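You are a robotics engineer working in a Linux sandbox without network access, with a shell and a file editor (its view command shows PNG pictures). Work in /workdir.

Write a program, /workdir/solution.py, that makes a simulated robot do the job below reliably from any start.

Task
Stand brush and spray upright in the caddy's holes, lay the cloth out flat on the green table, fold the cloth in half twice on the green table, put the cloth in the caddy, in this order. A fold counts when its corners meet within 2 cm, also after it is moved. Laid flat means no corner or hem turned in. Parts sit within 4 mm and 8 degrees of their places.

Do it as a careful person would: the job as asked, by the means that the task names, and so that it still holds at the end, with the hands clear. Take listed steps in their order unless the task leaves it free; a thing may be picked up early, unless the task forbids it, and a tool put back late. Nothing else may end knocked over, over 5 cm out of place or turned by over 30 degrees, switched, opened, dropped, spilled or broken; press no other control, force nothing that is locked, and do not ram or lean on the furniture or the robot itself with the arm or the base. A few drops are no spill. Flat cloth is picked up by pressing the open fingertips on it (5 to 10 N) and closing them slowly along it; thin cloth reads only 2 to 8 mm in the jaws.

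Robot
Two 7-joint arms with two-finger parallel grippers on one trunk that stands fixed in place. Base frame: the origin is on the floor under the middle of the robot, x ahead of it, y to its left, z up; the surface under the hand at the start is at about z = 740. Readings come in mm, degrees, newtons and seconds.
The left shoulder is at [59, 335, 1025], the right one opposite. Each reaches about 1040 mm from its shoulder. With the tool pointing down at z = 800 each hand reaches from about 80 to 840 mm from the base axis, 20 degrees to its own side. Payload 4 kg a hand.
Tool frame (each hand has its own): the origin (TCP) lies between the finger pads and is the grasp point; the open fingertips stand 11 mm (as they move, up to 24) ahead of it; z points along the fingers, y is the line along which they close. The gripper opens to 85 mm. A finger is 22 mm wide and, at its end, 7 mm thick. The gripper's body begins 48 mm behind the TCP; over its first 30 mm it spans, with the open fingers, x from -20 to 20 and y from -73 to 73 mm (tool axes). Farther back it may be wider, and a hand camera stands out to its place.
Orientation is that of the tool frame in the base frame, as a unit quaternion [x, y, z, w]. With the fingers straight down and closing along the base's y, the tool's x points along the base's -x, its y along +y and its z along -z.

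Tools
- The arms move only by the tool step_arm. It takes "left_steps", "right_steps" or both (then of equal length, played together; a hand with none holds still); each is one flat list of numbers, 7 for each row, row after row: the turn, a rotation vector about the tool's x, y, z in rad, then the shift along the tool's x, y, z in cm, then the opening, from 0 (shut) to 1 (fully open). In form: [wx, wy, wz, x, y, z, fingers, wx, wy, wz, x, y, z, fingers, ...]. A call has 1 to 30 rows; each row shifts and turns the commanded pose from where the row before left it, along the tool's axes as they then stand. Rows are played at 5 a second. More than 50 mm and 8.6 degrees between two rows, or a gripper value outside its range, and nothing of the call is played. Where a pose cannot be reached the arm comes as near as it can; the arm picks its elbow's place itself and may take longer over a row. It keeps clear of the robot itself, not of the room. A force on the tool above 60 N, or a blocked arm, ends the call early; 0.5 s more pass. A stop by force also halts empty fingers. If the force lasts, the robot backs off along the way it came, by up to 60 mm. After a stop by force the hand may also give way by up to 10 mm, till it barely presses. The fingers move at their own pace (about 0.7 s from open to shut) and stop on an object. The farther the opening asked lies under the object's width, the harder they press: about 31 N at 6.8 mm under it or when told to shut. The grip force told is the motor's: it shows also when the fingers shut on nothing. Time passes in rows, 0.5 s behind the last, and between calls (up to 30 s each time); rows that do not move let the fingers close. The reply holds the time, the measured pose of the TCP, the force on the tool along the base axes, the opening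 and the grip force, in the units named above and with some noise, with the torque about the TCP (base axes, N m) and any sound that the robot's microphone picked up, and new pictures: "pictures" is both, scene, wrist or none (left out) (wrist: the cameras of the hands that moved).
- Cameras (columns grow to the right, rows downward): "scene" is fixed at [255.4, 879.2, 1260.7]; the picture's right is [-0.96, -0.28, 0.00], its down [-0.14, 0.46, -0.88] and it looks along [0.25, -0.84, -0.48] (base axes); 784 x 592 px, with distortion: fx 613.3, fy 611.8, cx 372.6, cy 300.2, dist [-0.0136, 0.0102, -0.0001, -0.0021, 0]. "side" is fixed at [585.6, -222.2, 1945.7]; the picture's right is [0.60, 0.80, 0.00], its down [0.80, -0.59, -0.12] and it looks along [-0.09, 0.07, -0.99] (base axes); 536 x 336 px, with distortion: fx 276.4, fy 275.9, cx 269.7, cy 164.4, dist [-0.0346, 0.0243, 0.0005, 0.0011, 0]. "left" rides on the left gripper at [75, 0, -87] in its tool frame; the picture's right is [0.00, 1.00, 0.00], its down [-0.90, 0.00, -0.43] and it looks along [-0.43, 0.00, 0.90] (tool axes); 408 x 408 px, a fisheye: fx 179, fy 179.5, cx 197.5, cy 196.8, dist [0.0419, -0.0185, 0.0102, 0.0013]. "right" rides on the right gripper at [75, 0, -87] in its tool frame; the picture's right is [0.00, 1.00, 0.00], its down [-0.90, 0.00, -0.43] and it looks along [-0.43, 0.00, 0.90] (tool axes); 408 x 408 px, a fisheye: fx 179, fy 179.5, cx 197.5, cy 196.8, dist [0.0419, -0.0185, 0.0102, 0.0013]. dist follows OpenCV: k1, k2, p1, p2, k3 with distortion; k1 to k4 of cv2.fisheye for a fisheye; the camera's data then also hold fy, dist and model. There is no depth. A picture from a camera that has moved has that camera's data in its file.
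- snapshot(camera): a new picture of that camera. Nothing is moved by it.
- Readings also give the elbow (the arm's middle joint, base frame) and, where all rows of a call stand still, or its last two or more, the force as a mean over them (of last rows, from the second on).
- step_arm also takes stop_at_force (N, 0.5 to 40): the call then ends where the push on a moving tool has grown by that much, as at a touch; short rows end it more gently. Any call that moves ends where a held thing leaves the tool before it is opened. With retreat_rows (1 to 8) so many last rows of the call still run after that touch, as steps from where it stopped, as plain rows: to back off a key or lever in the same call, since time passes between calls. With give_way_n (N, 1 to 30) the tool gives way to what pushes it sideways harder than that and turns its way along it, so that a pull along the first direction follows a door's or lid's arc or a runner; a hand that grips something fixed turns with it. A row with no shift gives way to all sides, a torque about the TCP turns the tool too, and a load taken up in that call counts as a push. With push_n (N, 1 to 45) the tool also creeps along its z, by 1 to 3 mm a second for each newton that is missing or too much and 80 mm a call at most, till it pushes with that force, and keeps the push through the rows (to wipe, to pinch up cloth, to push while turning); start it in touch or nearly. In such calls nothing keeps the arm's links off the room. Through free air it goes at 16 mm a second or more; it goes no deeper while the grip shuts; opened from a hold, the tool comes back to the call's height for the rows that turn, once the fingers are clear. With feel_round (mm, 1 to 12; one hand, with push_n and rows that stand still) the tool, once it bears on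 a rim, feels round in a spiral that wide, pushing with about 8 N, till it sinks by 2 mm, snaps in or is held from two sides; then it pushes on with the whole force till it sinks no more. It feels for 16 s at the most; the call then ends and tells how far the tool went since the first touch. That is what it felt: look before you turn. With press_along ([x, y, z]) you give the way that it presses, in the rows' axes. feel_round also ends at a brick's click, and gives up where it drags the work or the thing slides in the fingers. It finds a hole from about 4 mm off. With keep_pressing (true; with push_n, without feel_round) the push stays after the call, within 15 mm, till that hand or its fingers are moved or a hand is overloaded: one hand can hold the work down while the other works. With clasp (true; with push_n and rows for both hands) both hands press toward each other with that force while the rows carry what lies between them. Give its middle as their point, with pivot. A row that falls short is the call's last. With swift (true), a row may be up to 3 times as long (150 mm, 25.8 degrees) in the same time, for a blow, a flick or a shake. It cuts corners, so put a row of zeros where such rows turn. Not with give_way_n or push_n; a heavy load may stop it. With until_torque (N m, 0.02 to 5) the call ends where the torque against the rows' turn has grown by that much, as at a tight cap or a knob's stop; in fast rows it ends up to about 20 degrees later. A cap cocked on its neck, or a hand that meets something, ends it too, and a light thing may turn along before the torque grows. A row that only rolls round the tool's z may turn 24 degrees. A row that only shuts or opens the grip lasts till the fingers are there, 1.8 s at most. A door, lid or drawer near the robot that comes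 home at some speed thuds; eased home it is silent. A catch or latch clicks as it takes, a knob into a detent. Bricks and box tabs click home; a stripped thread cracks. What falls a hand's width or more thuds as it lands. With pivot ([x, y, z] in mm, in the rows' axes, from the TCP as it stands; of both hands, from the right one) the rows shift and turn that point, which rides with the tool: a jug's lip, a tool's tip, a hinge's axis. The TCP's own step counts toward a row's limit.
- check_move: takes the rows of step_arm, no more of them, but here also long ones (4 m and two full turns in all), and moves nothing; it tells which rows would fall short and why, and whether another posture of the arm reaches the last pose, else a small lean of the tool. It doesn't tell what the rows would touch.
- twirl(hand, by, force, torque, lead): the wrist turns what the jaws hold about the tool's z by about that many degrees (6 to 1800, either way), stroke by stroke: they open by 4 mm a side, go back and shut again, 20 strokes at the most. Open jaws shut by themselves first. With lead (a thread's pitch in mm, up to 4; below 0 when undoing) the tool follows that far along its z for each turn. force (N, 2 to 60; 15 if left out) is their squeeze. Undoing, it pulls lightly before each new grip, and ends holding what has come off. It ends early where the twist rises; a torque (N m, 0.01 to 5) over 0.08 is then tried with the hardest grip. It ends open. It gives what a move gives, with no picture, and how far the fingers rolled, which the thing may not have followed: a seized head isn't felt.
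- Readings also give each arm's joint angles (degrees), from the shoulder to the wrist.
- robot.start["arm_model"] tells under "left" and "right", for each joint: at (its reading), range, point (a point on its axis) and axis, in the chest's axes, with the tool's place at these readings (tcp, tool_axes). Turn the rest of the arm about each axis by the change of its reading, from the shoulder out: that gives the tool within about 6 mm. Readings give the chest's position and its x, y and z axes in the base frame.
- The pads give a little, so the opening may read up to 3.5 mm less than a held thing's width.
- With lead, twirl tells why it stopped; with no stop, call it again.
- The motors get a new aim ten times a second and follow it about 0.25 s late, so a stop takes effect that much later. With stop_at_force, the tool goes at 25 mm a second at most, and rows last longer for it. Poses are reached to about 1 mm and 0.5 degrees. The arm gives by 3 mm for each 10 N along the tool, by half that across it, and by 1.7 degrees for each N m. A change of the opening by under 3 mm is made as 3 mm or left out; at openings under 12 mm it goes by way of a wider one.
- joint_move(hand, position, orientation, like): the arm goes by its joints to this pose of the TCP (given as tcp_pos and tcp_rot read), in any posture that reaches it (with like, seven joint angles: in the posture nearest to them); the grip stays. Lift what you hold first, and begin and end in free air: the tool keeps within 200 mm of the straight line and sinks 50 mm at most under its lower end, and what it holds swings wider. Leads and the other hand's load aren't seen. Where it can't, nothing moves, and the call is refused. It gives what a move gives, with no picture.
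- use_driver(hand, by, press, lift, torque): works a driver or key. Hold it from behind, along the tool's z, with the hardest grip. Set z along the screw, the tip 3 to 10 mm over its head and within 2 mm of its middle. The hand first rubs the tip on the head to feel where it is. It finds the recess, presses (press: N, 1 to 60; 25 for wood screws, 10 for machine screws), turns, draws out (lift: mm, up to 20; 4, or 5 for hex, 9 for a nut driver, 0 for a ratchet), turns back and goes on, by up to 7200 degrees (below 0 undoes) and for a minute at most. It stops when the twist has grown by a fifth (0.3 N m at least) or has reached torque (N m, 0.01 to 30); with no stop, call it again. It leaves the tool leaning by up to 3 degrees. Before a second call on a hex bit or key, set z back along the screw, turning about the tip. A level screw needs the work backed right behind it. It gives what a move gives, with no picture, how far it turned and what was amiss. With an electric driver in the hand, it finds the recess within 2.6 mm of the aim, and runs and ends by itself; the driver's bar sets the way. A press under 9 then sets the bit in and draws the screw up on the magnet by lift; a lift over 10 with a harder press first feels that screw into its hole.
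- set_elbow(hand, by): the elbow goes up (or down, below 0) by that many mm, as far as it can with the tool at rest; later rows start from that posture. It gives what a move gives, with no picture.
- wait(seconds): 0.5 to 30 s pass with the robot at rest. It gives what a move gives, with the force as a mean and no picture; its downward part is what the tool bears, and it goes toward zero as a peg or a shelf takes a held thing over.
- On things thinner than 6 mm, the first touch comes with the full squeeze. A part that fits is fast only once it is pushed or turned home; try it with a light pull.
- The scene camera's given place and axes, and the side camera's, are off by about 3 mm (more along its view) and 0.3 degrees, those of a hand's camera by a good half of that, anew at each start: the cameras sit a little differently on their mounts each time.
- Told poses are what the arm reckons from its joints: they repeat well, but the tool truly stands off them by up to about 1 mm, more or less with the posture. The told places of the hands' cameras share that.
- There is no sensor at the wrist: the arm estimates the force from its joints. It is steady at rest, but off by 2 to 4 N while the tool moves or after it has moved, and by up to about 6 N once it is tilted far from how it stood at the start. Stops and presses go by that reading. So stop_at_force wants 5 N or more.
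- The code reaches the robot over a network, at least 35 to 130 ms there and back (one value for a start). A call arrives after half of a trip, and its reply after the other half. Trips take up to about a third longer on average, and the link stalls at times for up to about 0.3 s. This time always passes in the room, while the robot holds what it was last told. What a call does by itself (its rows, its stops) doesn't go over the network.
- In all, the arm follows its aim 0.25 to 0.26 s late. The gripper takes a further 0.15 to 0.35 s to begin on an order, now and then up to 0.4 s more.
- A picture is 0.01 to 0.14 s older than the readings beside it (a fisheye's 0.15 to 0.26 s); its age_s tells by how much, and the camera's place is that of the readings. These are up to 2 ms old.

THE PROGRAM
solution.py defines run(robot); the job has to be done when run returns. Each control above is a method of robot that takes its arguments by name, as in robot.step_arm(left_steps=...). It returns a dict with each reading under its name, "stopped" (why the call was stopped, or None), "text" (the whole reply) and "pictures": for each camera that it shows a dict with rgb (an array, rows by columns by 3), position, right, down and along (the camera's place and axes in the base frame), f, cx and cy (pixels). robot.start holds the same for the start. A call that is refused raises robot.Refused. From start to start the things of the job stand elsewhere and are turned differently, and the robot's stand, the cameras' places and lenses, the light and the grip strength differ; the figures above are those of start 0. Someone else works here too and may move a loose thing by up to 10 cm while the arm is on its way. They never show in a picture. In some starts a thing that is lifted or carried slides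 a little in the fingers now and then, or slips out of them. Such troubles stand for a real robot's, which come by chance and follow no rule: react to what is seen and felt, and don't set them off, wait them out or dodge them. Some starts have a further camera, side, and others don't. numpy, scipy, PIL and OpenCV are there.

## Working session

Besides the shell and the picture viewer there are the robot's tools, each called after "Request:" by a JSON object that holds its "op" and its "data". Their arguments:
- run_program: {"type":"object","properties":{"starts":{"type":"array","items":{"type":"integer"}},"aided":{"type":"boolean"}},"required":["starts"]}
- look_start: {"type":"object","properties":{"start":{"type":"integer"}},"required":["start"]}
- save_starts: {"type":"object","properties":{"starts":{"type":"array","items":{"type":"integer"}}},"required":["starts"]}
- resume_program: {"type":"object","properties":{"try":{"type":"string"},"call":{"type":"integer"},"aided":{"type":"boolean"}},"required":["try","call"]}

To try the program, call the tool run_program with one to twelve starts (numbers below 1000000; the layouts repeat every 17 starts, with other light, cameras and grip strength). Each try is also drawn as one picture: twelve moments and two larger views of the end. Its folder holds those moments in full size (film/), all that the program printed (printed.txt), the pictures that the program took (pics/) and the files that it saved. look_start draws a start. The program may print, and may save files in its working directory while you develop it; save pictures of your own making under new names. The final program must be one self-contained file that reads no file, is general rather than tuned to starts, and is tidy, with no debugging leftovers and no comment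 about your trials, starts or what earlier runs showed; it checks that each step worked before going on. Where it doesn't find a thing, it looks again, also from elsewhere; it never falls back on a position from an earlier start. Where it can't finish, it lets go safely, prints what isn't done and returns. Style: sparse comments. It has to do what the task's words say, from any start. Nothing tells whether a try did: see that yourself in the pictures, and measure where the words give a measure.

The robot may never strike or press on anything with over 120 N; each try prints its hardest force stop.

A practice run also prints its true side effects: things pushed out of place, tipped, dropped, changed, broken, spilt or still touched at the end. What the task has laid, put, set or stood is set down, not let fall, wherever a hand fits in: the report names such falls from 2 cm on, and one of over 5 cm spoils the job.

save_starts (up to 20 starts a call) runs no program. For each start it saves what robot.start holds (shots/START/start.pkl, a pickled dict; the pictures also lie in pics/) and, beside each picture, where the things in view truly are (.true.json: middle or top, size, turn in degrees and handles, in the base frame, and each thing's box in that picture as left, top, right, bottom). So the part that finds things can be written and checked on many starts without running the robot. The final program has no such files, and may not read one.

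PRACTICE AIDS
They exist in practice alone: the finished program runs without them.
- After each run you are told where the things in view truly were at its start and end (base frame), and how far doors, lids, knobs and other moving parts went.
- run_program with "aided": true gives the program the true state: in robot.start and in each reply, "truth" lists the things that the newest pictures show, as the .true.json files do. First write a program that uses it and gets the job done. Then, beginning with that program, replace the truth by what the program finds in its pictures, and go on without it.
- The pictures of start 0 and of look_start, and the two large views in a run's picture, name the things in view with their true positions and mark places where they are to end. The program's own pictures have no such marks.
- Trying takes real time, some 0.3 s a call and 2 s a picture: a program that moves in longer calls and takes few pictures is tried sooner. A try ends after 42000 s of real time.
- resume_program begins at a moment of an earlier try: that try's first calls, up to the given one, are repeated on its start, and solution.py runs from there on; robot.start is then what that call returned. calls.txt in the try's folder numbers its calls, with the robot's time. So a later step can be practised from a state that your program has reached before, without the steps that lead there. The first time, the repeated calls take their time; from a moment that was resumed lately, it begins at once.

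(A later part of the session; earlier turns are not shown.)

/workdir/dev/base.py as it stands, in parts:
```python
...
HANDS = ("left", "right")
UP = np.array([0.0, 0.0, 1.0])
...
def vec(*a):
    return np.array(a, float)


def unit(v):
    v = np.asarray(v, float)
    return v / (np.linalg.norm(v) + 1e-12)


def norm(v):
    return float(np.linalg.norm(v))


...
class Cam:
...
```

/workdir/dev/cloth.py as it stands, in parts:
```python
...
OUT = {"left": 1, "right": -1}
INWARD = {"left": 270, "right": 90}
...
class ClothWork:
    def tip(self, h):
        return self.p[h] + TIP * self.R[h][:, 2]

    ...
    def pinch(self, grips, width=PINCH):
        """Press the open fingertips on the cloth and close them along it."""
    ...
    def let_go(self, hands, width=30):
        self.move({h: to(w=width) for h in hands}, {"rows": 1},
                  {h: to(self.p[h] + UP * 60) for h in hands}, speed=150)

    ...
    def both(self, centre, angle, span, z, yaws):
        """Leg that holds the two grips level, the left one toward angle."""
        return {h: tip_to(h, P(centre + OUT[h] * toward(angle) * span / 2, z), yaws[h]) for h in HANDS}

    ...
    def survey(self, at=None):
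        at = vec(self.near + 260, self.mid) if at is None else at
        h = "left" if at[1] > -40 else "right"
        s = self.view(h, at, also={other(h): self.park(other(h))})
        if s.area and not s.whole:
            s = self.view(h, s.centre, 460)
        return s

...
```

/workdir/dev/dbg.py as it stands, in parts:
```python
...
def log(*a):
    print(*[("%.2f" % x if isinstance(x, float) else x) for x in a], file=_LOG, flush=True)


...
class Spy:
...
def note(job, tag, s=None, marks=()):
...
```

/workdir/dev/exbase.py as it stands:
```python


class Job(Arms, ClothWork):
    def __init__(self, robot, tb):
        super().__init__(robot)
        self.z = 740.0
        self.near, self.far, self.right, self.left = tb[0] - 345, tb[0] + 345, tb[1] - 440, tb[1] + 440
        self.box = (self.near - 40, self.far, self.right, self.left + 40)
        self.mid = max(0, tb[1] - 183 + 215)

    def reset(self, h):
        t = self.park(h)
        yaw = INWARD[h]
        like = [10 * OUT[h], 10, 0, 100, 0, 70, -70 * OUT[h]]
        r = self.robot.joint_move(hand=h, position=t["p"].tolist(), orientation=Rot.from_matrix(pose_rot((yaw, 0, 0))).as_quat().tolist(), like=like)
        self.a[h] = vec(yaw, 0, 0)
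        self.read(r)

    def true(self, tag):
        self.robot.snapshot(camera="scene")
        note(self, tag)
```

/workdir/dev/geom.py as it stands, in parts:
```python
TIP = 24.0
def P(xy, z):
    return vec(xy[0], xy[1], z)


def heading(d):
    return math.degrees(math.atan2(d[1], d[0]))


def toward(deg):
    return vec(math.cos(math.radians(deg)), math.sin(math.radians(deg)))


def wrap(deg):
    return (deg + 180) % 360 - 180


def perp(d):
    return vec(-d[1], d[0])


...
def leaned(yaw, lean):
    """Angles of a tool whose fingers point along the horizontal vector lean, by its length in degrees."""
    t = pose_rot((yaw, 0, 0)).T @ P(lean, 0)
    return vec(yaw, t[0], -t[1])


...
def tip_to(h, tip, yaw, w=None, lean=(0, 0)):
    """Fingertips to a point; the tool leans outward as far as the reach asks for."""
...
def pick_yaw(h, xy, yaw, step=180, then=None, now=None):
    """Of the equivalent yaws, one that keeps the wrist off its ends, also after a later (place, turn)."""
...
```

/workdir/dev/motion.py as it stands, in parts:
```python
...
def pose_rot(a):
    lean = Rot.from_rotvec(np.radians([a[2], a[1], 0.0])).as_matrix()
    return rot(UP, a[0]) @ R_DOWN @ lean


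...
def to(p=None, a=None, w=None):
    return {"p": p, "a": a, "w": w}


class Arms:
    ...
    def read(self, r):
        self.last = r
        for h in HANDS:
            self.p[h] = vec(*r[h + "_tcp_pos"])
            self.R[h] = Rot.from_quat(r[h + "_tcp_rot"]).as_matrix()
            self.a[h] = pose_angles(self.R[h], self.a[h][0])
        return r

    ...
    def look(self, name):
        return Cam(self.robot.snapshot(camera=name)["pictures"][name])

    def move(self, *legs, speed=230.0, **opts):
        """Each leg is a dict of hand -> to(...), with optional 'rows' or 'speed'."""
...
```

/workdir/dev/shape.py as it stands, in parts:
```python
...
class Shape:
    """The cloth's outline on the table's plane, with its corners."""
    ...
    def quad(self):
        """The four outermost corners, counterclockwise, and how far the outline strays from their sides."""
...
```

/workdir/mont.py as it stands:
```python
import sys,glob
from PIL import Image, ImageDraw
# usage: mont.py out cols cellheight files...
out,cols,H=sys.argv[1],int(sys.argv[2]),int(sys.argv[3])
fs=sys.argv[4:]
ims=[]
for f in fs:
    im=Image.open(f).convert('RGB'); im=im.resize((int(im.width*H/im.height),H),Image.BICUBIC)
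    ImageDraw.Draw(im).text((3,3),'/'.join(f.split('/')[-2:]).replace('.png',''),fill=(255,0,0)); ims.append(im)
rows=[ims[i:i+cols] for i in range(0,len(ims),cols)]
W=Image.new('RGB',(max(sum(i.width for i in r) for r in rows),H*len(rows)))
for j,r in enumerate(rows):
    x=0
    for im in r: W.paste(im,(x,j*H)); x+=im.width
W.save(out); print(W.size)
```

View /tmp/m1.png

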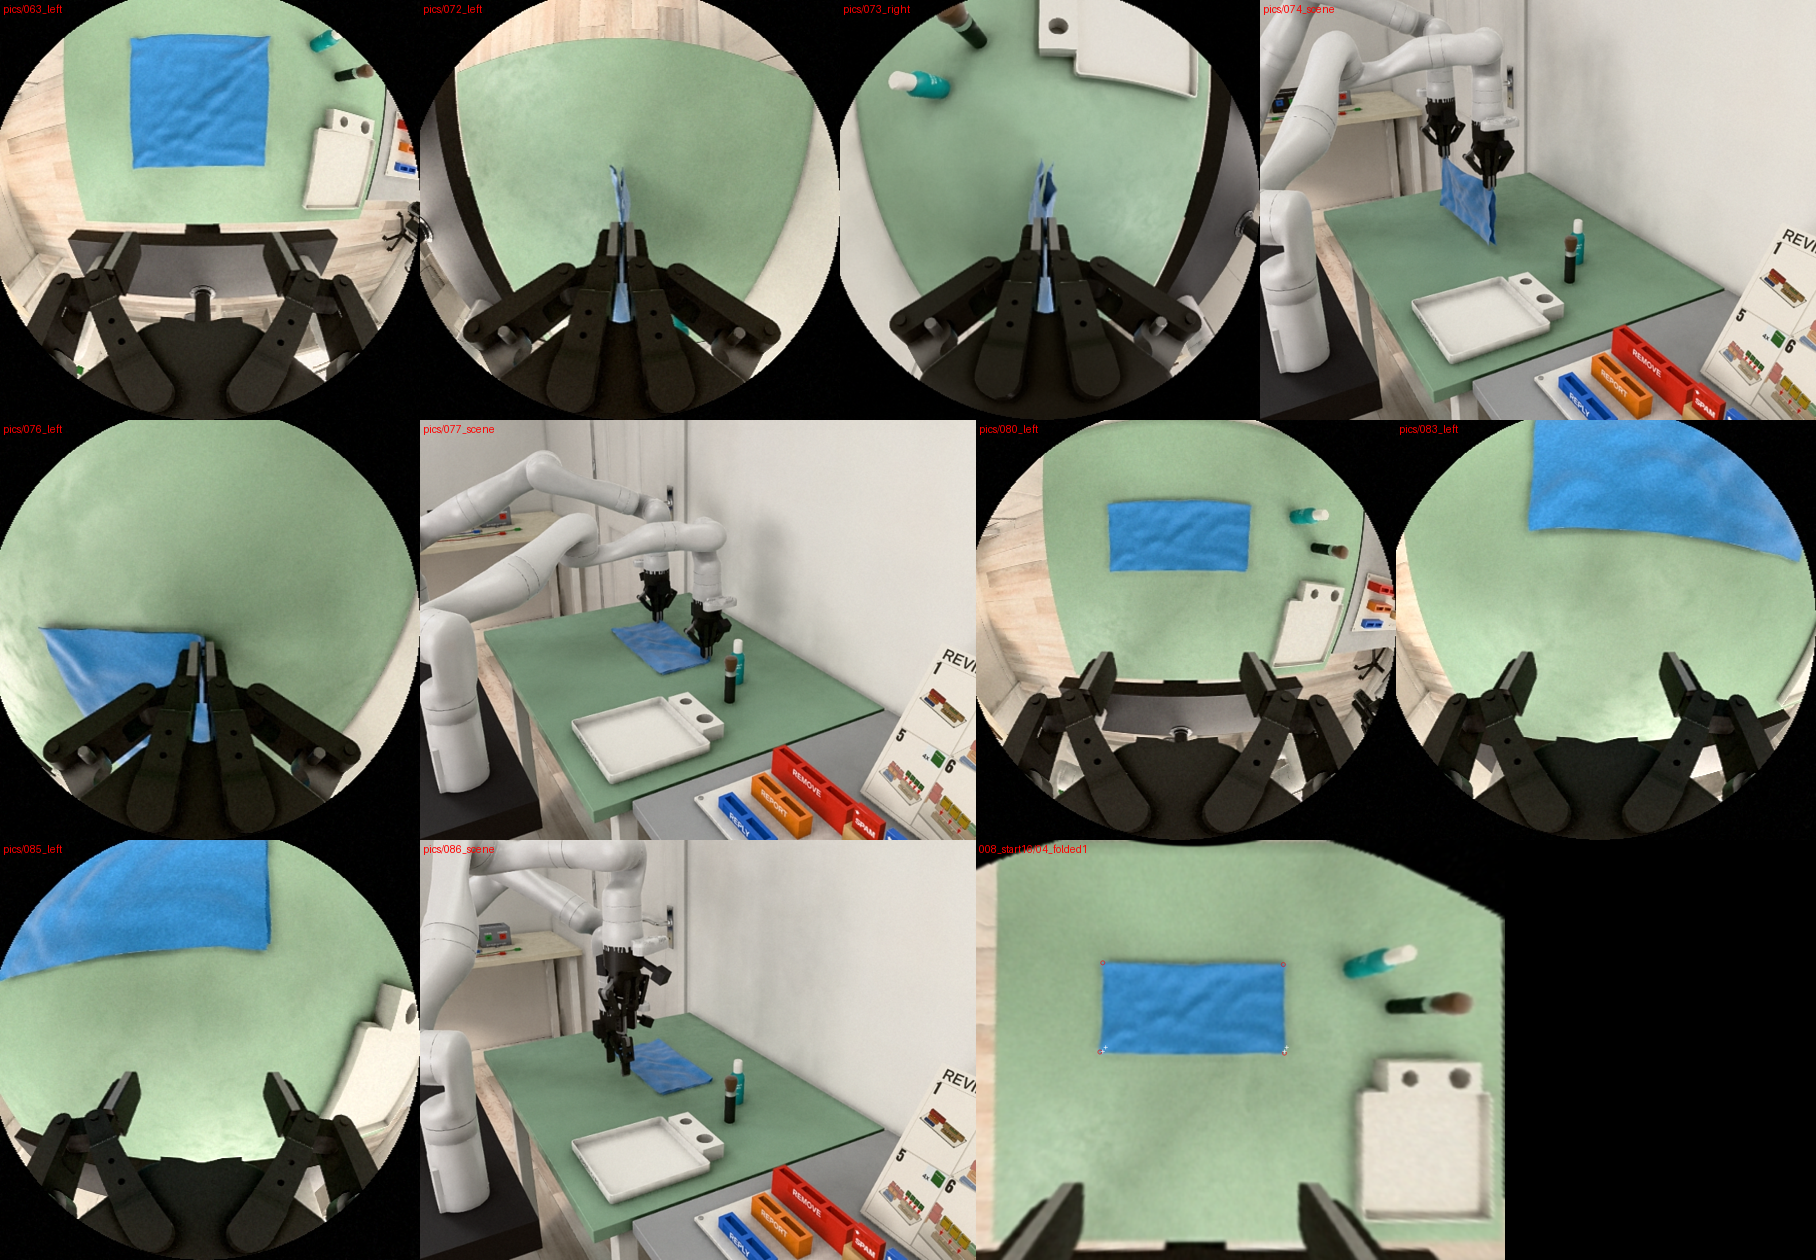

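```bash
cd /workdir && python3 - <<'EOF'
s=open('dev/exbase.py').read()
s=s.replace("like = [10 * OUT[h], 10, 0, 100, 0, 70, -70 * OUT[h]]","like = [5 * OUT[h], 10, 0, 100, 0, 70, -90]")
s+='''
    def fold1(self, s, bias=6, way=1):
        pts, _ = s.quad()
        by = sorted(pts, key=lambda p: -p[1])
        M = {"left": (by[0] + by[1]) / 2, "right": (by[2] + by[3]) / 2}
        line = heading(M["left"] - M["right"])
        v = toward(line)
        u = -perp(v) * way
        span = norm(M["left"] - M["right"]) - 2 * 15
        c = (M["left"] + M["right"]) / 2 - u * bias
        yaws = {h: INWARD[h] + line - 90 for h in HANDS}
        self.pinch({h: (c + OUT[h] * v * span / 2, yaws[h]) for h in HANDS})
        span = norm(self.tip("left") - self.tip("right"))
        a = vec(self.fold_x, c[1]) - u * 190
        self.move(self.both(c, line, span, self.z + 175, yaws), self.both(a, line, span, self.z + 175, yaws),
                  *[self.both(a + u * d, line, span, self.z + z, yaws) for d, z in ((0, 155), (30, 130), (100, 75), (160, 25), (190, 6))], speed=130)
        self.let_go(HANDS, 25)
        s = self.survey(a + u * 115)
        note(self, "folded1", s)
        return s

    def press_pinch(self, grips, W, push, n=None):
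        """grips: h -> (xy, yaw, lean)"""
        at = lambda h, z, w=None: to(P(grips[h][0], z) - TIP * pose_rot(leaned(grips[h][1], grips[h][2]))[:, 2], leaned(grips[h][1], grips[h][2]), w)
        dz = {h: 11 * math.sin(math.radians(norm(grips[h][2]))) for h in grips}
        self.move({h: at(h, self.z + 55, W) for h in grips}, {**{h: at(h, self.z + 5 + dz[h]) for h in grips}, "speed": 160})
        steps = [W, W, *np.linspace(W, 7, n or round(W / 9) + 1)]
        self.move(*[{h: to(w=w) for h in grips} for w in steps], push_n=push)
        self.move({h: to(self.p[h] + UP * (1.4 + 0.3 * push)) for h in grips}, {h: to(w=0) for h in grips})
'''
open('dev/exbase.py','w').write(s)
EOF
cat > dev/e2.py <<'EOF'


def run(robot):
    robot = Spy(robot)
    self = job = Job(robot, (585, -90))
    s = Shape(Cam(robot.start["pictures"]["left"]), job.box, 741.5)
    job.fold_x = 620
    s = job.fold1(s)
    pts, _ = s.quad()
    near = sorted(sorted(pts, key=lambda p: p[0])[:2], key=lambda p: -p[1])
    v = unit(near[1] - near[0]); u = perp(v)
    h = "left"
    yaw = heading(u) % 360
    yaw = pick_yaw(h, near[0], yaw, now=180)
    log("yaw", yaw, u, v)
    for name, d, inside, lean, W, push in (("p20", 45, 15, 0, 40, 20), ("lean12", 115, 13, 12, 40, 7), ("w70", 185, 5, 0, 70, 10), ("p40", 260, 15, 0, 40, 40), ("spine", 150, 138, 0, 40, 7)):
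        g = near[0] + v * d + u * inside
        job.press_pinch({h: (g, yaw, u * lean)}, W, push)
        p = self.p[h].copy()
        self.move({h: to(p + UP * 25)})
        job.look(h)
        note(job, name)
        self.move({h: to(p + UP * 2)}, {h: to(w=W)}, {"rows": 1}, {h: to(p + UP * 45)})
    s = job.survey(sum(pts) / 4)
    note(job, "end", s)
EOF
./mk.sh base.py motion.py geom.py shape.py cloth.py dbg.py exbase.py e2.py
```

```text
ok
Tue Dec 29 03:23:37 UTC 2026
```

Request:
{"op": "resume_program", "data": {"try": "007_start16", "call": 46, "aided": true}}

```text
start 16: the program ran to its end; ended at 206 s after 39 calls; force stops 0; side effects: none; picture: runs/009_start16/film.png
truly, at the start (base frame, mm): dusting brush middle [644.0, -338.0, 797.0], turned 18.0 degrees; screen spray middle [710.0, -269.0, 796.0], turned -138.0 degrees; cloth middle [408.0, 136.0, 763.0], its own corners [[513.0, 99.0, 741.0], [435.0, 92.0, 742.0], [324.0, 124.0, 745.0], [481.0, 103.0, 762.0]], 19% lying open; green table top [585.0, -90.0, 740.0], turned -90.0 degrees; caddy top [395.0, -380.0, 744.0], turned -90.0 degrees; caddy middle [420.0, -380.0, 757.0], turned -90.0 degrees
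truly, at the end (base frame, mm): dusting brush middle [644.0, -338.0, 797.0], turned 18.0 degrees; screen spray middle [710.0, -269.0, 796.0], turned -138.0 degrees; cloth middle [532.0, 16.0, 745.0], its own corners [[438.0, -115.0, 744.0], [466.0, -123.0, 753.0], [474.0, 154.0, 752.0], [465.0, 169.0, 742.0]], 47% lying open; green table top [585.0, -90.0, 740.0], turned -90.0 degrees; caddy top [395.0, -380.0, 744.0], turned -90.0 degrees; caddy middle [420.0, -380.0, 757.0], turned -90.0 degrees
```

```bash
cd /workdir; cat runs/009_start16/log.txt | cut -c1-260; python3 mont.py /tmp/m1.png 4 420 runs/009_start16/pics/*.png
```

```text
  #1 t=111.1  | l [540.6, 151.2, 767.3] F[-0.7, 1.8, 1.6] w40.3 g0.1 j[25, 47, 7, 92, -8, 42, -104] | r [540.0, -130.2, 767.4] F[0.2, 0.5, 1.1] w40.3 g0.1 j[-12, 72, -73, 89, -109, -74, 18]
  #2 t=124.3 {'push_n': 7} | l [540.6, 150.9, 765.6] F[-0.6, 1.0, 7.4] w10.1 g26.1 j[25, 47, 7, 93, -8, 41, -104] | r [540.3, -129.5, 766.2] F[0.4, 0.4, 7.9] w5.8 g1.7 j[-11, 72, -72, 89, -109, -73, 18]
  #3 t=125.7  | l [539.7, 151.7, 766.1] F[-0.1, 0.4, 1.2] w8.6 g40.1 j[25, 47, 7, 93, -8, 41, -104] | r [539.4, -130.7, 766.4] F[0.8, -0.2, 0.6] w2.2 g44.6 j[-12, 72, -72, 89, -109, -73, 19]
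  #4 t=132.1  | l [619.6, 152.0, 769.3] F[-1.6, 0.3, 1.4] w8.6 g39.6 j[22, 54, 8, 74, -8, 52, -102] | r [620.3, -130.6, 770.1] F[-0.1, 0.6, 2.1] w2.2 g44.5 j[-8, 75, -71, 71, -111, -78, 31]
  #5 t=134.1  | l [619.7, 152.1, 829.5] F[2.6, 0.0, -0.1] w24.8 g0.1 j[22, 49, 8, 72, -7, 59, -103] | r [619.1, -130.4, 829.3] F[-0.4, -0.3, 0.9] w25.2 g0.1 j[-8, 70, -74, 69, -114, -83, 33]
  #6 t=137.5  | l [465.8, 10.3, 1072.9] F[-1.6, 1.5, -1.3] w85.0 g0.0 j[31, 30, -14, 62, 7, 89, -43] | r [401.1, -330.7, 1030.6] F[-0.9, 0.6, 0.6] w25.2 g0.1 j[-53, 52, -110, 102, -132, -98, 61]
== 01 folded1 call=7 t=137.5 real=236 true [[465, -147, 743], [489, -148, 746], [486, 166, 750], [476, 168, 743]] top 756.0 open 0.51
     area 0.553 whole True [[ 466.5 -144.8] a91 r[53, 309] b1.9 w0.92] [[ 630.  -148.8] a89 r[309, 165] b1.3 w1.00] [[633.5 170.2] a84 r[157, 309] b2.9 w0.83] [[480.9 170.8] a90 r[309, 157] b2.0 w0.98]
yaw 177.38 [ 1. -0.] [-0. -1.]
  #8 t=140.2  | l [494.5, 122.8, 769.0] F[-1.0, 1.1, -1.4] w40.3 g0.0 j[18, 44, -10, 99, 12, 37, -33]
  #9 t=143.2 {'push_n': 20} | l [498.1, 121.1, 766.3] F[-1.3, 2.6, 19.7] w6.5 g8.6 j[19, 45, -10, 99, 12, 36, -33]
  #10 t=144.8  | l [496.5, 121.6, 766.6] F[0.7, 1.6, 7.5] w3.2 g44.7 j[19, 45, -10, 99, 12, 37, -33]
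  #11 t=145.6  | l [494.5, 122.9, 786.8] F[-0.5, 1.2, -1.6] w3.2 g44.5 j[18, 42, -11, 98, 11, 40, -32]
== 02 p20 call=12 t=145.6 real=322 true [[454, -124, 743], [477, -126, 745], [483, 146, 754], [468, 143, 741]] top 775.0 open 0.47
  #13 t=147.7  | l [496.7, 121.9, 812.1] F[1.9, 1.2, -0.6] w40.3 g0.0 j[18, 40, -11, 97, 10, 43, -32]
  #14 t=149.1  | l [482.9, 55.8, 770.9] F[0.0, -0.1, 2.3] w40.3 g0.1 j[37, 42, 0, 105, 18, 24, -50]
  #15 t=156.3 {'push_n': 7} | l [485.9, 54.3, 766.8] F[0.6, 0.4, 7.0] w5.8 g1.1 j[37, 42, 0, 105, 18, 23, -50]
  #16 t=157.7  | l [485.0, 54.7, 767.3] F[0.7, 1.2, 3.2] w2.2 g44.7 j[37, 42, 0, 105, 18, 23, -50]
  #17 t=158.5  | l [485.0, 55.6, 791.0] F[0.7, -1.3, -0.6] w2.2 g44.8 j[36, 40, -1, 105, 17, 27, -49]
== 03 lean12 call=18 t=158.5 real=441 true [[427, -97, 742], [450, -104, 744], [465, 155, 753], [455, 167, 743]] top 780.0 open 0.48
  #19 t=160.8  | l [485.3, 55.0, 812.9] F[0.9, 0.1, -0.2] w40.0 g0.0 j[35, 37, -2, 104, 16, 30, -47]
  #20 t=162.2  | l [476.5, -15.5, 769.2] F[0.1, 1.1, -0.5] w69.8 g0.1 j[35, 50, -8, 86, 9, 45, -43]
  #21 t=167.0 {'push_n': 10} | l [479.6, -18.4, 766.8] F[0.4, -0.4, 9.5] w6.1 g12.4 j[35, 50, -8, 85, 9, 45, -43]
  #22 t=172.8  | l [478.8, -16.7, 766.7] F[1.1, -0.7, 4.3] w5.0 g8.5 j[35, 50, -8, 86, 8, 45, -43]
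  #23 t=173.6  | l [476.8, -14.8, 787.1] F[0.1, 1.4, -0.9] w5.0 g8.2 j[34, 48, -8, 85, 8, 48, -43]
== 04 w70 call=24 t=173.6 real=626 true [[432, -66, 741], [443, -57, 767], [457, 146, 753], [447, 159, 742]] top 789.0 open 0.41
  #25 t=175.8  | l [479.0, -17.5, 812.4] F[1.4, 0.9, -0.7] w69.8 g0.1 j[34, 46, -9, 83, 8, 51, -42]
  #26 t=177.2  | l [484.0, -89.2, 768.5] F[-1.0, -0.1, -0.1] w40.0 g0.0 j[41, 56, -7, 71, 8, 54, -47]
  #27 t=185.4 {'push_n': 40} | l [488.0, -100.8, 764.2] F[-3.1, -2.3, 38.8] w11.2 g22.0 j[41, 56, -7, 71, 7, 51, -47]
  #28 t=186.8  | l [488.0, -97.8, 765.8] F[1.7, -4.0, 23.2] w2.5 g43.2 j[42, 56, -7, 71, 7, 52, -47]
  #29 t=187.8  | l [485.1, -89.8, 772.0] F[0.2, -0.1, -3.0] w2.5 g42.9 j[41, 55, -7, 71, 7, 54, -47]
== 05 p40 call=30 t=187.8 real=795 true [[426, -100, 751], [455, -94, 768], [460, 147, 753], [450, 161, 742]] top 768.0 open 0.43
  #31 t=189.9  | l [487.8, -97.5, 811.1] F[-0.5, -1.1, -1.1] w40.3 g0.1 j[42, 53, -7, 68, 7, 60, -46]
  #32 t=191.7  | l [612.1, 15.2, 768.1] F[0.9, -0.1, -0.8] w40.3 g0.0 j[26, 60, -7, 60, 7, 60, -31]
  #33 t=199.3 {'push_n': 7} | l [613.4, 14.0, 765.2] F[0.3, 1.1, 6.8] w4.3 g0.0 j[27, 61, -7, 60, 7, 60, -31]
  #34 t=201.0  | l [612.5, 14.0, 765.3] F[0.1, 0.5, 3.0] w1.4 g44.9 j[27, 61, -7, 60, 6, 60, -31]
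  #35 t=201.8  | l [611.2, 15.1, 787.2] F[1.0, 1.7, -2.6] w1.4 g44.9 j[27, 59, -7, 60, 6, 62, -31]
== 06 spine call=36 t=201.8 real=910 true [[439, -112, 744], [468, -120, 754], [477, 151, 752], [469, 165, 742]] top 777.0 open 0.45
  #37 t=203.7  | l [612.8, 14.3, 810.6] F[0.4, 2.0, -1.8] w40.7 g0.0 j[27, 57, -7, 58, 6, 65, -31]
  #38 t=205.7  | l [472.9, 12.1, 1074.2] F[0.5, -0.3, 0.3] w85.3 g0.1 j[33, 30, -8, 62, 4, 89, -40] | r [400.5, -330.5, 1029.5] F[0.5, 0.1, 1.5] w25.2 g0.1 j[-53, 52, -110, 102, -132, -98, 61]
== 07 end call=39 t=205.7 real=935 true [[438, -115, 744], [466, -123, 753], [474, 154, 752], [465, 169, 742]] top 758.0 open 0.47
     area 0.505 whole True [[ 438.5 -110.4] a89 r[21, 169] b1.7 w0.23] [[ 595.7 -128.7] a89 r[141, 109] b2.7 w0.95] [[620. 158.] a87 r[157, 289] b2.2 w0.95] [[467.5 170.2] a96 r[201, 157] b0.2 w0.84]
(1680, 840)
```

View /tmp/m1.png

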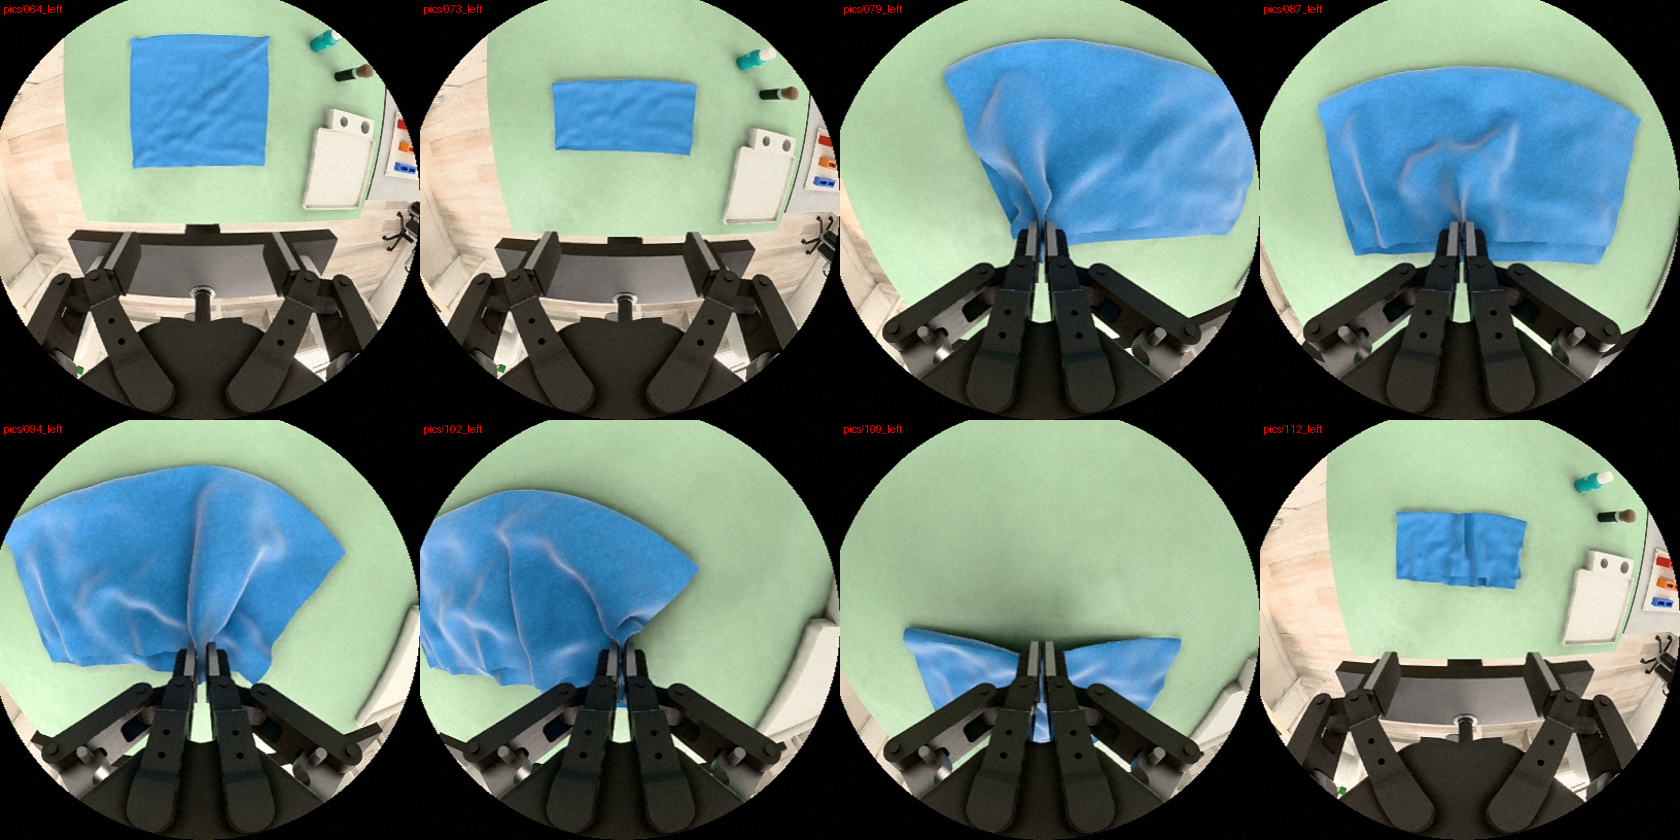

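```bash
cd /workdir && cat >> dev/exbase.py <<'EOF'

    def pair(self, c, line, span, z, lean, w=None):
        out = {}
        for h in HANDS:
            d = OUT[h] * toward(line)
            a = leaned(INWARD[h] + line - 90, -d * lean)
            out[h] = to(P(c + d * span / 2, z) - TIP * pose_rot(a)[:, 2], a, w)
        return out

    def close_in(self, hands, W, push=7, last=9):
        steps = [W, *np.linspace(W, last, round(W / 10) + 1)]
        self.move(*[{h: to(w=w) for h in hands} for w in steps], push_n=push)
        self.move({h: to(self.p[h] + UP * (1.4 + 0.3 * push)) for h in hands}, {h: to(w=0) for h in hands})

    def ridge_fold(self, tag, A, B, end, way, lean, half, inside=15, W=40, push=7):
        """A: left hand's hem point"""
        line = heading(A - B)
        c, span = (A + B) / 2, norm(A - B) - 2 * inside
        dz = 11 * math.sin(math.radians(lean))
        self.move(self.pair(c, line, span + 60, self.z + 120, lean, W), self.pair(c, line, span, self.z + 40, lean), {**self.pair(c, line, span, self.z + 5 + dz, lean), "speed": 160})
        self.close_in(HANDS, W, push)
        span = norm(self.tip("left") - self.tip("right"))
        u = perp(toward(line)) * way
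        a = end - u * (half + 35)
        self.move(self.pair(c, line, span, self.z + half + 15, lean), self.pair(a, line, span, self.z + half + 15, lean), speed=130)
        self.look("left"); self.look("right")
        self.true(tag + "hang")
        self.move(*[self.pair(a + u * d, line, span, self.z + z, lean) for d, z in ((0, half), (30, half - 25), (100, 75), (half + 5, 25), (half + 35, 7))], speed=130)
        self.let_go(HANDS, 25)
        s = self.survey(end - u * half / 2)
        note(self, tag, s)
        return s
EOF
cat > dev/e3.py <<'EOF'


def run(robot):
    robot = Spy(robot)
    self = job = Job(robot, (585, -90))
    s = Shape(Cam(robot.start["pictures"]["left"]), job.box, 741.5)
    job.reset("right")
    pts, _ = s.quad()
    by = sorted(pts, key=lambda p: p[0])
    near, far = (by[0] + by[1]) / 2, (by[2] + by[3]) / 2
    # left hand takes the far hem: line heading about 0
    s = job.ridge_fold("fold1", far, near, vec(520, 90), 1, 0, 155)
    pts, _ = s.quad()
    by = sorted(pts, key=lambda p: -p[1])
    s = job.ridge_fold("fold2", (by[0] + by[1]) / 2, (by[2] + by[3]) / 2, vec(400, 0), 1, 10, 155, inside=14)
    job.true("end")
EOF
./mk.sh base.py motion.py geom.py shape.py cloth.py dbg.py exbase.py e3.py; cat dev/mock.py | head -100
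```

```text
ok
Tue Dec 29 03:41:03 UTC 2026
"""Kinematic stand-in for the robot, to catch coding errors and unreachable poses before a real try."""
import pickle, sys, os, math, numpy as np, cv2
from scipy.spatial.transform import Rotation as Rot
HANDS = ("left", "right")


class Arm:
    def __init__(s, m):
        s.m = {k: np.array(v, float) for k, v in m.items()}
        s.q = s.m["at"].copy()

    def fk(s, q):
        R, t, pts, axs = np.eye(3), np.array([0, 0, 1024.7]), [], []
        for i in range(7):
            p, a = s.m["point"][i], s.m["axis"][i]
            pts.append(R @ p + t); axs.append(R @ a)
            Ri = Rot.from_rotvec(a / np.linalg.norm(a) * math.radians(q[i] - s.m["at"][i])).as_matrix()
            t = t + R @ (p - Ri @ p); R = R @ Ri
        return R @ s.m["tcp"] + t, R @ s.m["tool_axes"].T, np.array(pts), np.array(axs)

    def go(s, p, R):
        for it in range(40):
            P, Q, pts, axs = s.fk(s.q)
            e = np.r_[p - P, 300 * Rot.from_matrix(R @ Q.T).as_rotvec()]
            if np.abs(e).max() < 0.3: break
            J = np.r_[np.cross(axs, P - pts).T, 300 * axs.T]
            lo, hi = s.m["range"].T
            free = np.where(np.minimum(s.q - lo, hi - s.q) < 8, 0.1, 1.0)
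            Jw = J * free
            dq = free * (Jw.T @ np.linalg.solve(Jw @ Jw.T + 30 * np.eye(6), e))
            s.q = np.clip(s.q + np.degrees(dq) / max(1, np.abs(np.degrees(dq)).max() / 6), lo, hi)
        s.pts = np.array([pts[1], pts[3], pts[5], P - 60 * Q[:, 2]])
        return np.linalg.norm(e[:3]), np.degrees(np.linalg.norm(e[3:]) / 300)


def gap(a, b):
    t = np.linspace(0, 1, 15)[:, None]
    A = np.concatenate([a[i] + (a[i + 1] - a[i]) * t for i in range(3)]); B = np.concatenate([b[i] + (b[i + 1] - b[i]) * t for i in range(3)])
    return np.linalg.norm(A[:, None] - B, axis=2).min() - 92


class Mock:
    class Refused(Exception): pass

    def __init__(s, k, Cam, script):
        s.start = pickle.load(open(f"/workdir/shots/{k}/start.pkl", "rb"))
        s.Cam, s.script, s.t, s.n = Cam, script, 0, 0
        s.arm = {h: Arm(s.start["arm_model"][h]) for h in HANDS}
        s.p = {h: np.array(s.start[h + "_tcp_pos"], float) for h in HANDS}
        s.R = {h: Rot.from_quat(s.start[h + "_tcp_rot"]).as_matrix() for h in HANDS}
        s.w = {h: 85.0 for h in HANDS}
        for h in HANDS: s.arm[h].go(s.p[h], s.R[h])
        s.truth = None

    def reply(s, text=""):
        r = {"time": round(s.t, 1), "stopped": None, "text": text, "pictures": {}, "truth": s.truth}
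        for h in HANDS:
            r.update({h + "_tcp_pos": s.p[h].round(1).tolist(), h + "_tcp_rot": Rot.from_matrix(s.R[h]).as_quat().tolist(), h + "_force": [0, 0, 0], h + "_torque": [0, 0, 0],
                      h + "_width": round(max(s.w[h], s.script.held(s, h)), 1), h + "_grasp_force": 20, h + "_joint angles": s.arm[h].q.tolist()})
        return r

    def step_arm(s, left_steps=None, right_steps=None, **o):
        rows = {h: np.reshape(x, (-1, 7)) for h, x in zip(HANDS, (left_steps, right_steps)) if x is not None}
        n = {len(x) for x in rows.values()}
        assert len(n) == 1 and 1 <= max(n) <= 30
        text = []
        for i in range(max(n)):
            for h, x in rows.items():
                k = 3 if o.get("swift") else 1
                assert np.linalg.norm(x[i, 3:6]) <= 5 * k and np.linalg.norm(x[i, :3]) <= math.radians(8.6 * k) and 0 <= x[i, 6] <= 1, (h, i, x[i])
                s.p[h] = s.p[h] + s.R[h] @ x[i, 3:6] * 10
                s.R[h] = s.R[h] @ Rot.from_rotvec(x[i, :3]).as_matrix()
                s.w[h] = x[i, 6] * 85
                e = s.arm[h].go(s.p[h], s.R[h])
                if e[0] > 2 or e[1] > 1: text.append(f"MOCK {h} row {i} short {e[0]:.0f} mm {e[1]:.0f} deg")
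            g = gap(s.arm["left"].pts, s.arm["right"].pts)
            if g < 25: text.append(f"MOCK row {i} arms gap {g:.0f}")
        s.t += max(n) * 0.2 + 0.6
        return s.reply("\n".join(text[:1] + text[1:][-1:]))

    def wait(s, seconds):
        s.t += seconds
        return s.reply()

    def snapshot(s, camera):
        pic = dict(s.start["pictures"][camera])
        if camera in HANDS:
            R = s.R[camera]
            pic.update(position=s.p[camera] + R @ [75, 0, -87], right=R @ [0, 1, 0], down=R @ [-0.9, 0, -0.43], along=R @ [-0.43, 0, 0.9])
            cam = s.Cam(pic)
            im = np.full((408, 408, 3), (150, 185, 155), np.uint8)
            for poly, colour in s.script.polys(s, cam):
                poly = np.array(poly, float)
                pts = np.concatenate([a + (b - a) * np.linspace(0, 1, 30)[:, None] for a, b in zip(poly, np.roll(poly, -1, 0))])
                cv2.fillPoly(im, [np.round(cam.project(pts) * 16).astype(np.int32)], colour, cv2.LINE_AA, 4)
            pic["rgb"] = im
        r = s.reply(); r["pictures"] = {camera: pic}
        return r
```

```bash
cd /workdir && python3 - <<'EOF'
s=open('dev/exbase.py').read()
s=s.replace("a = leaned(INWARD[h] + line - 90, -d * lean)\n            out[h] = to(P(c + d * span / 2, z) - TIP * pose_rot(a)[:, 2], a, w)",
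"yaw = (INWARD[h] + line - 90) if abs(line - 90) < 45 else 180 + wrap(2 * line) / 2\n            out[h] = tip_to(h, P(c + d * span / 2, z), yaw, w, -d * lean)")
open('dev/exbase.py','w').write(s)
EOF
./mk.sh base.py motion.py geom.py shape.py cloth.py dbg.py exbase.py e3.py
```

```text
ok
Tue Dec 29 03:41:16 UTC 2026
```

Request:
{"op": "resume_program", "data": {"try": "007_start16", "call": 46, "aided": true}}

```text
start 16: the program ran to its end; ended at 180 s after 24 calls; force stops 0; side effects: none; picture: runs/010_start16/film.png
truly, at the start (base frame, mm): dusting brush middle [644.0, -338.0, 797.0], turned 18.0 degrees; screen spray middle [710.0, -269.0, 796.0], turned -138.0 degrees; cloth middle [408.0, 136.0, 763.0], its own corners [[513.0, 99.0, 741.0], [435.0, 92.0, 742.0], [324.0, 124.0, 745.0], [481.0, 103.0, 762.0]], 19% lying open; green table top [585.0, -90.0, 740.0], turned -90.0 degrees; caddy top [395.0, -380.0, 744.0], turned -90.0 degrees; caddy middle [420.0, -380.0, 757.0], turned -90.0 degrees
truly, at the end (base frame, mm): dusting brush middle [644.0, -338.0, 797.0], turned 18.0 degrees; screen spray middle [710.0, -269.0, 796.0], turned -138.0 degrees; cloth middle [471.0, 5.0, 747.0], its own corners [[543.0, -83.0, 751.0], [521.0, -84.0, 741.0], [565.0, -43.0, 742.0], [574.0, -32.0, 741.0]], 28% lying open; green table top [585.0, -90.0, 740.0], turned -90.0 degrees; caddy top [395.0, -380.0, 744.0], turned -90.0 degrees; caddy middle [420.0, -380.0, 757.0], turned -90.0 degrees
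```

```bash
cd /workdir; cat runs/010_start16/log.txt | cut -c1-330; python3 mont.py /tmp/m1.png 4 420 runs/010_start16/pics/*.png
```

```text
  #1 t=117.7 {'hand': 'right', 'position': [400.0, -330.0, 1030.0], 'orientation': [-0.7071067811859922, 0.7071067811871029, 0.0, 0.0], 'like': [-5, 10, 0, 100, 0, 70, -90]} | r [401.0, -329.6, 1030.5] F[0.5, 1.2, 0.7] w30.2 g0.0 j[-5, 6, -5, 103, 0, 71, -91]
  #2 t=121.7  | l [686.4, 8.0, 769.8] F[0.8, 0.4, 0.6] w40.3 g0.1 j[25, 72, -10, 32, 10, 76, -30] | r [404.4, 12.4, 767.5] F[-1.0, 0.2, 1.5] w40.3 g0.0 j[31, 47, -21, 97, 23, 41, -65]
  #3 t=130.8 {'push_n': 7} | l [688.0, 7.3, 765.6] F[-0.5, -0.3, 6.8] w7.6 g2.2 j[25, 73, -10, 32, 10, 75, -30] | r [405.6, 13.4, 766.2] F[-0.1, 1.1, 6.6] w7.9 g1.6 j[32, 47, -20, 97, 23, 40, -66]
  #4 t=132.4  | l [687.2, 7.5, 765.6] F[-0.8, 0.0, 4.9] w2.5 g33.0 j[25, 73, -10, 32, 10, 76, -30] | r [405.0, 12.4, 766.5] F[0.0, 0.1, 0.8] w2.5 g27.7 j[32, 47, -21, 97, 23, 40, -65]
  #5 t=136.2  | l [651.8, -98.0, 931.1] F[-1.4, 1.9, -0.2] w2.5 g32.4 j[33, 58, -10, 36, 9, 75, -38] | r [374.6, -97.7, 933.8] F[-0.9, 0.4, 1.0] w2.5 g28.1 j[15, 21, -28, 106, 12, 56, -49]
== 01 fold1hang call=8 t=136.2 real=115 true [[675, -99, 763], [362, -104, 764], [356, -70, 768], [669, -84, 766]] top 922.0 open 0.11
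  #9 t=140.4  | l [661.3, 85.5, 769.9] F[-0.5, 2.2, 0.2] w2.5 g32.8 j[18, 62, -9, 56, 9, 62, -26] | r [379.2, 93.4, 772.2] F[0.9, -0.5, 4.0] w2.5 g28.4 j[41, 50, -20, 88, 22, 46, -70]
  #10 t=142.4  | l [661.9, 86.0, 829.3] F[-0.7, 0.4, -1.4] w25.2 g0.0 j[18, 58, -12, 53, 10, 69, -26] | r [378.5, 92.9, 831.5] F[-0.1, 0.1, 0.6] w25.6 g0.1 j[40, 45, -22, 86, 19, 54, -69]
  #11 t=145.9  | l [439.6, 13.5, 1074.2] F[-1.0, 1.4, -1.3] w85.3 g0.0 j[31, 26, -14, 68, 6, 86, -44] | r [399.2, -329.8, 1030.3] F[0.3, 0.8, 1.0] w25.6 g0.0 j[-5, 6, -5, 103, 0, 71, -61]
== 02 fold1 call=12 t=145.9 real=172 true [[676, -60, 752], [362, -53, 744], [355, -43, 741], [671, -55, 741]] top 755.0 open 0.5
     area 0.548 whole True [[676.7 -60.6] a82 r[161, 309] b1.2 w0.82] [[678.5  94.9] a87 r[309, 161] b1.0 w0.98] [[363.6 106.3] a90 r[149, 309] b1.6 w0.98]
  #13 t=150.8  | l [520.6, 90.9, 771.2] F[-0.2, 0.6, -0.4] w40.0 g0.1 j[23, 45, 1, 96, -18, 36, -98] | r [519.1, -46.0, 769.7] F[0.4, -0.3, 0.6] w40.3 g0.0 j[23, 47, -6, 92, -8, 36, -111]
  #14 t=161.8 {'push_n': 7} | l [521.2, 87.8, 766.9] F[-1.2, 2.7, 6.1] w7.2 g0.5 j[23, 46, 1, 96, -18, 36, -98] | r [520.0, -44.6, 767.8] F[0.7, 0.7, 6.7] w8.3 g1.2 j[23, 48, -6, 92, -8, 36, -111]
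  #15 t=168.4  | l [520.5, 88.7, 766.8] F[0.2, 1.4, 1.4] w2.9 g36.1 j[23, 46, 1, 96, -18, 36, -97] | r [518.7, -45.6, 768.2] F[-0.5, 1.0, 1.7] w2.5 g23.2 j[24, 47, -5, 92, -8, 37, -111]
  #16 t=170.9  | l [590.3, 65.9, 931.7] F[-1.2, 1.5, -0.6] w2.9 g36.0 j[25, 41, 6, 69, -14, 68, -105] | r [589.5, -70.0, 932.8] F[-0.1, 1.4, 0.9] w2.5 g22.8 j[19, 41, -4, 69, -8, 67, -109]
== 03 fold2hang call=19 t=170.9 real=445 true [[607, -83, 766], [567, -80, 769], [582, -42, 741], [584, -32, 741]] top 923.0 open 0.08
  #20 t=174.6  | l [400.9, 67.9, 771.0] F[0.8, 0.7, 0.7] w2.9 g36.4 j[30, 38, -1, 116, -20, 22, -102] | r [399.4, -67.3, 770.4] F[0.7, 0.2, 1.0] w2.5 g22.7 j[27, 38, -6, 116, -12, 21, -111]
  #21 t=176.8  | l [401.0, 68.2, 831.1] F[1.9, 0.1, -1.3] w24.8 g0.1 j[33, 30, 2, 114, -18, 32, -105] | r [399.9, -66.8, 830.9] F[-0.4, -0.5, 1.1] w25.2 g0.1 j[27, 30, -6, 113, -9, 32, -116]
  #22 t=179.9  | l [398.4, -1.6, 1072.5] F[0.5, 1.1, -0.7] w85.0 g0.1 j[36, 23, -13, 73, 5, 85, -49] | r [400.3, -331.0, 1029.5] F[0.5, 0.0, 0.9] w25.2 g0.1 j[-2, 6, -2, 103, 0, 71, -59]
== 04 fold2 call=23 t=179.9 real=501 true [[543, -83, 751], [521, -84, 741], [565, -43, 742], [574, -32, 741]] top 765.0 open 0.28
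     area 0.302 whole True [[395.3 -76.8] a99 r[157, 37] b0.8 w0.37] [[542.2 -80.2] a94 r[37, 153] b0.5 w0.51] [[545.5  93. ] a92 r[161, 129] b0.6 w0.96] [[392.2  79.8] a96 r[117, 157] b1.7 w0.82]
== 05 end call=24 t=179.9 real=503 true [[543, -83, 751], [521, -84, 741], [565, -43, 742], [574, -32, 741]] top 765.0 open 0.28
(1816, 1260)
```

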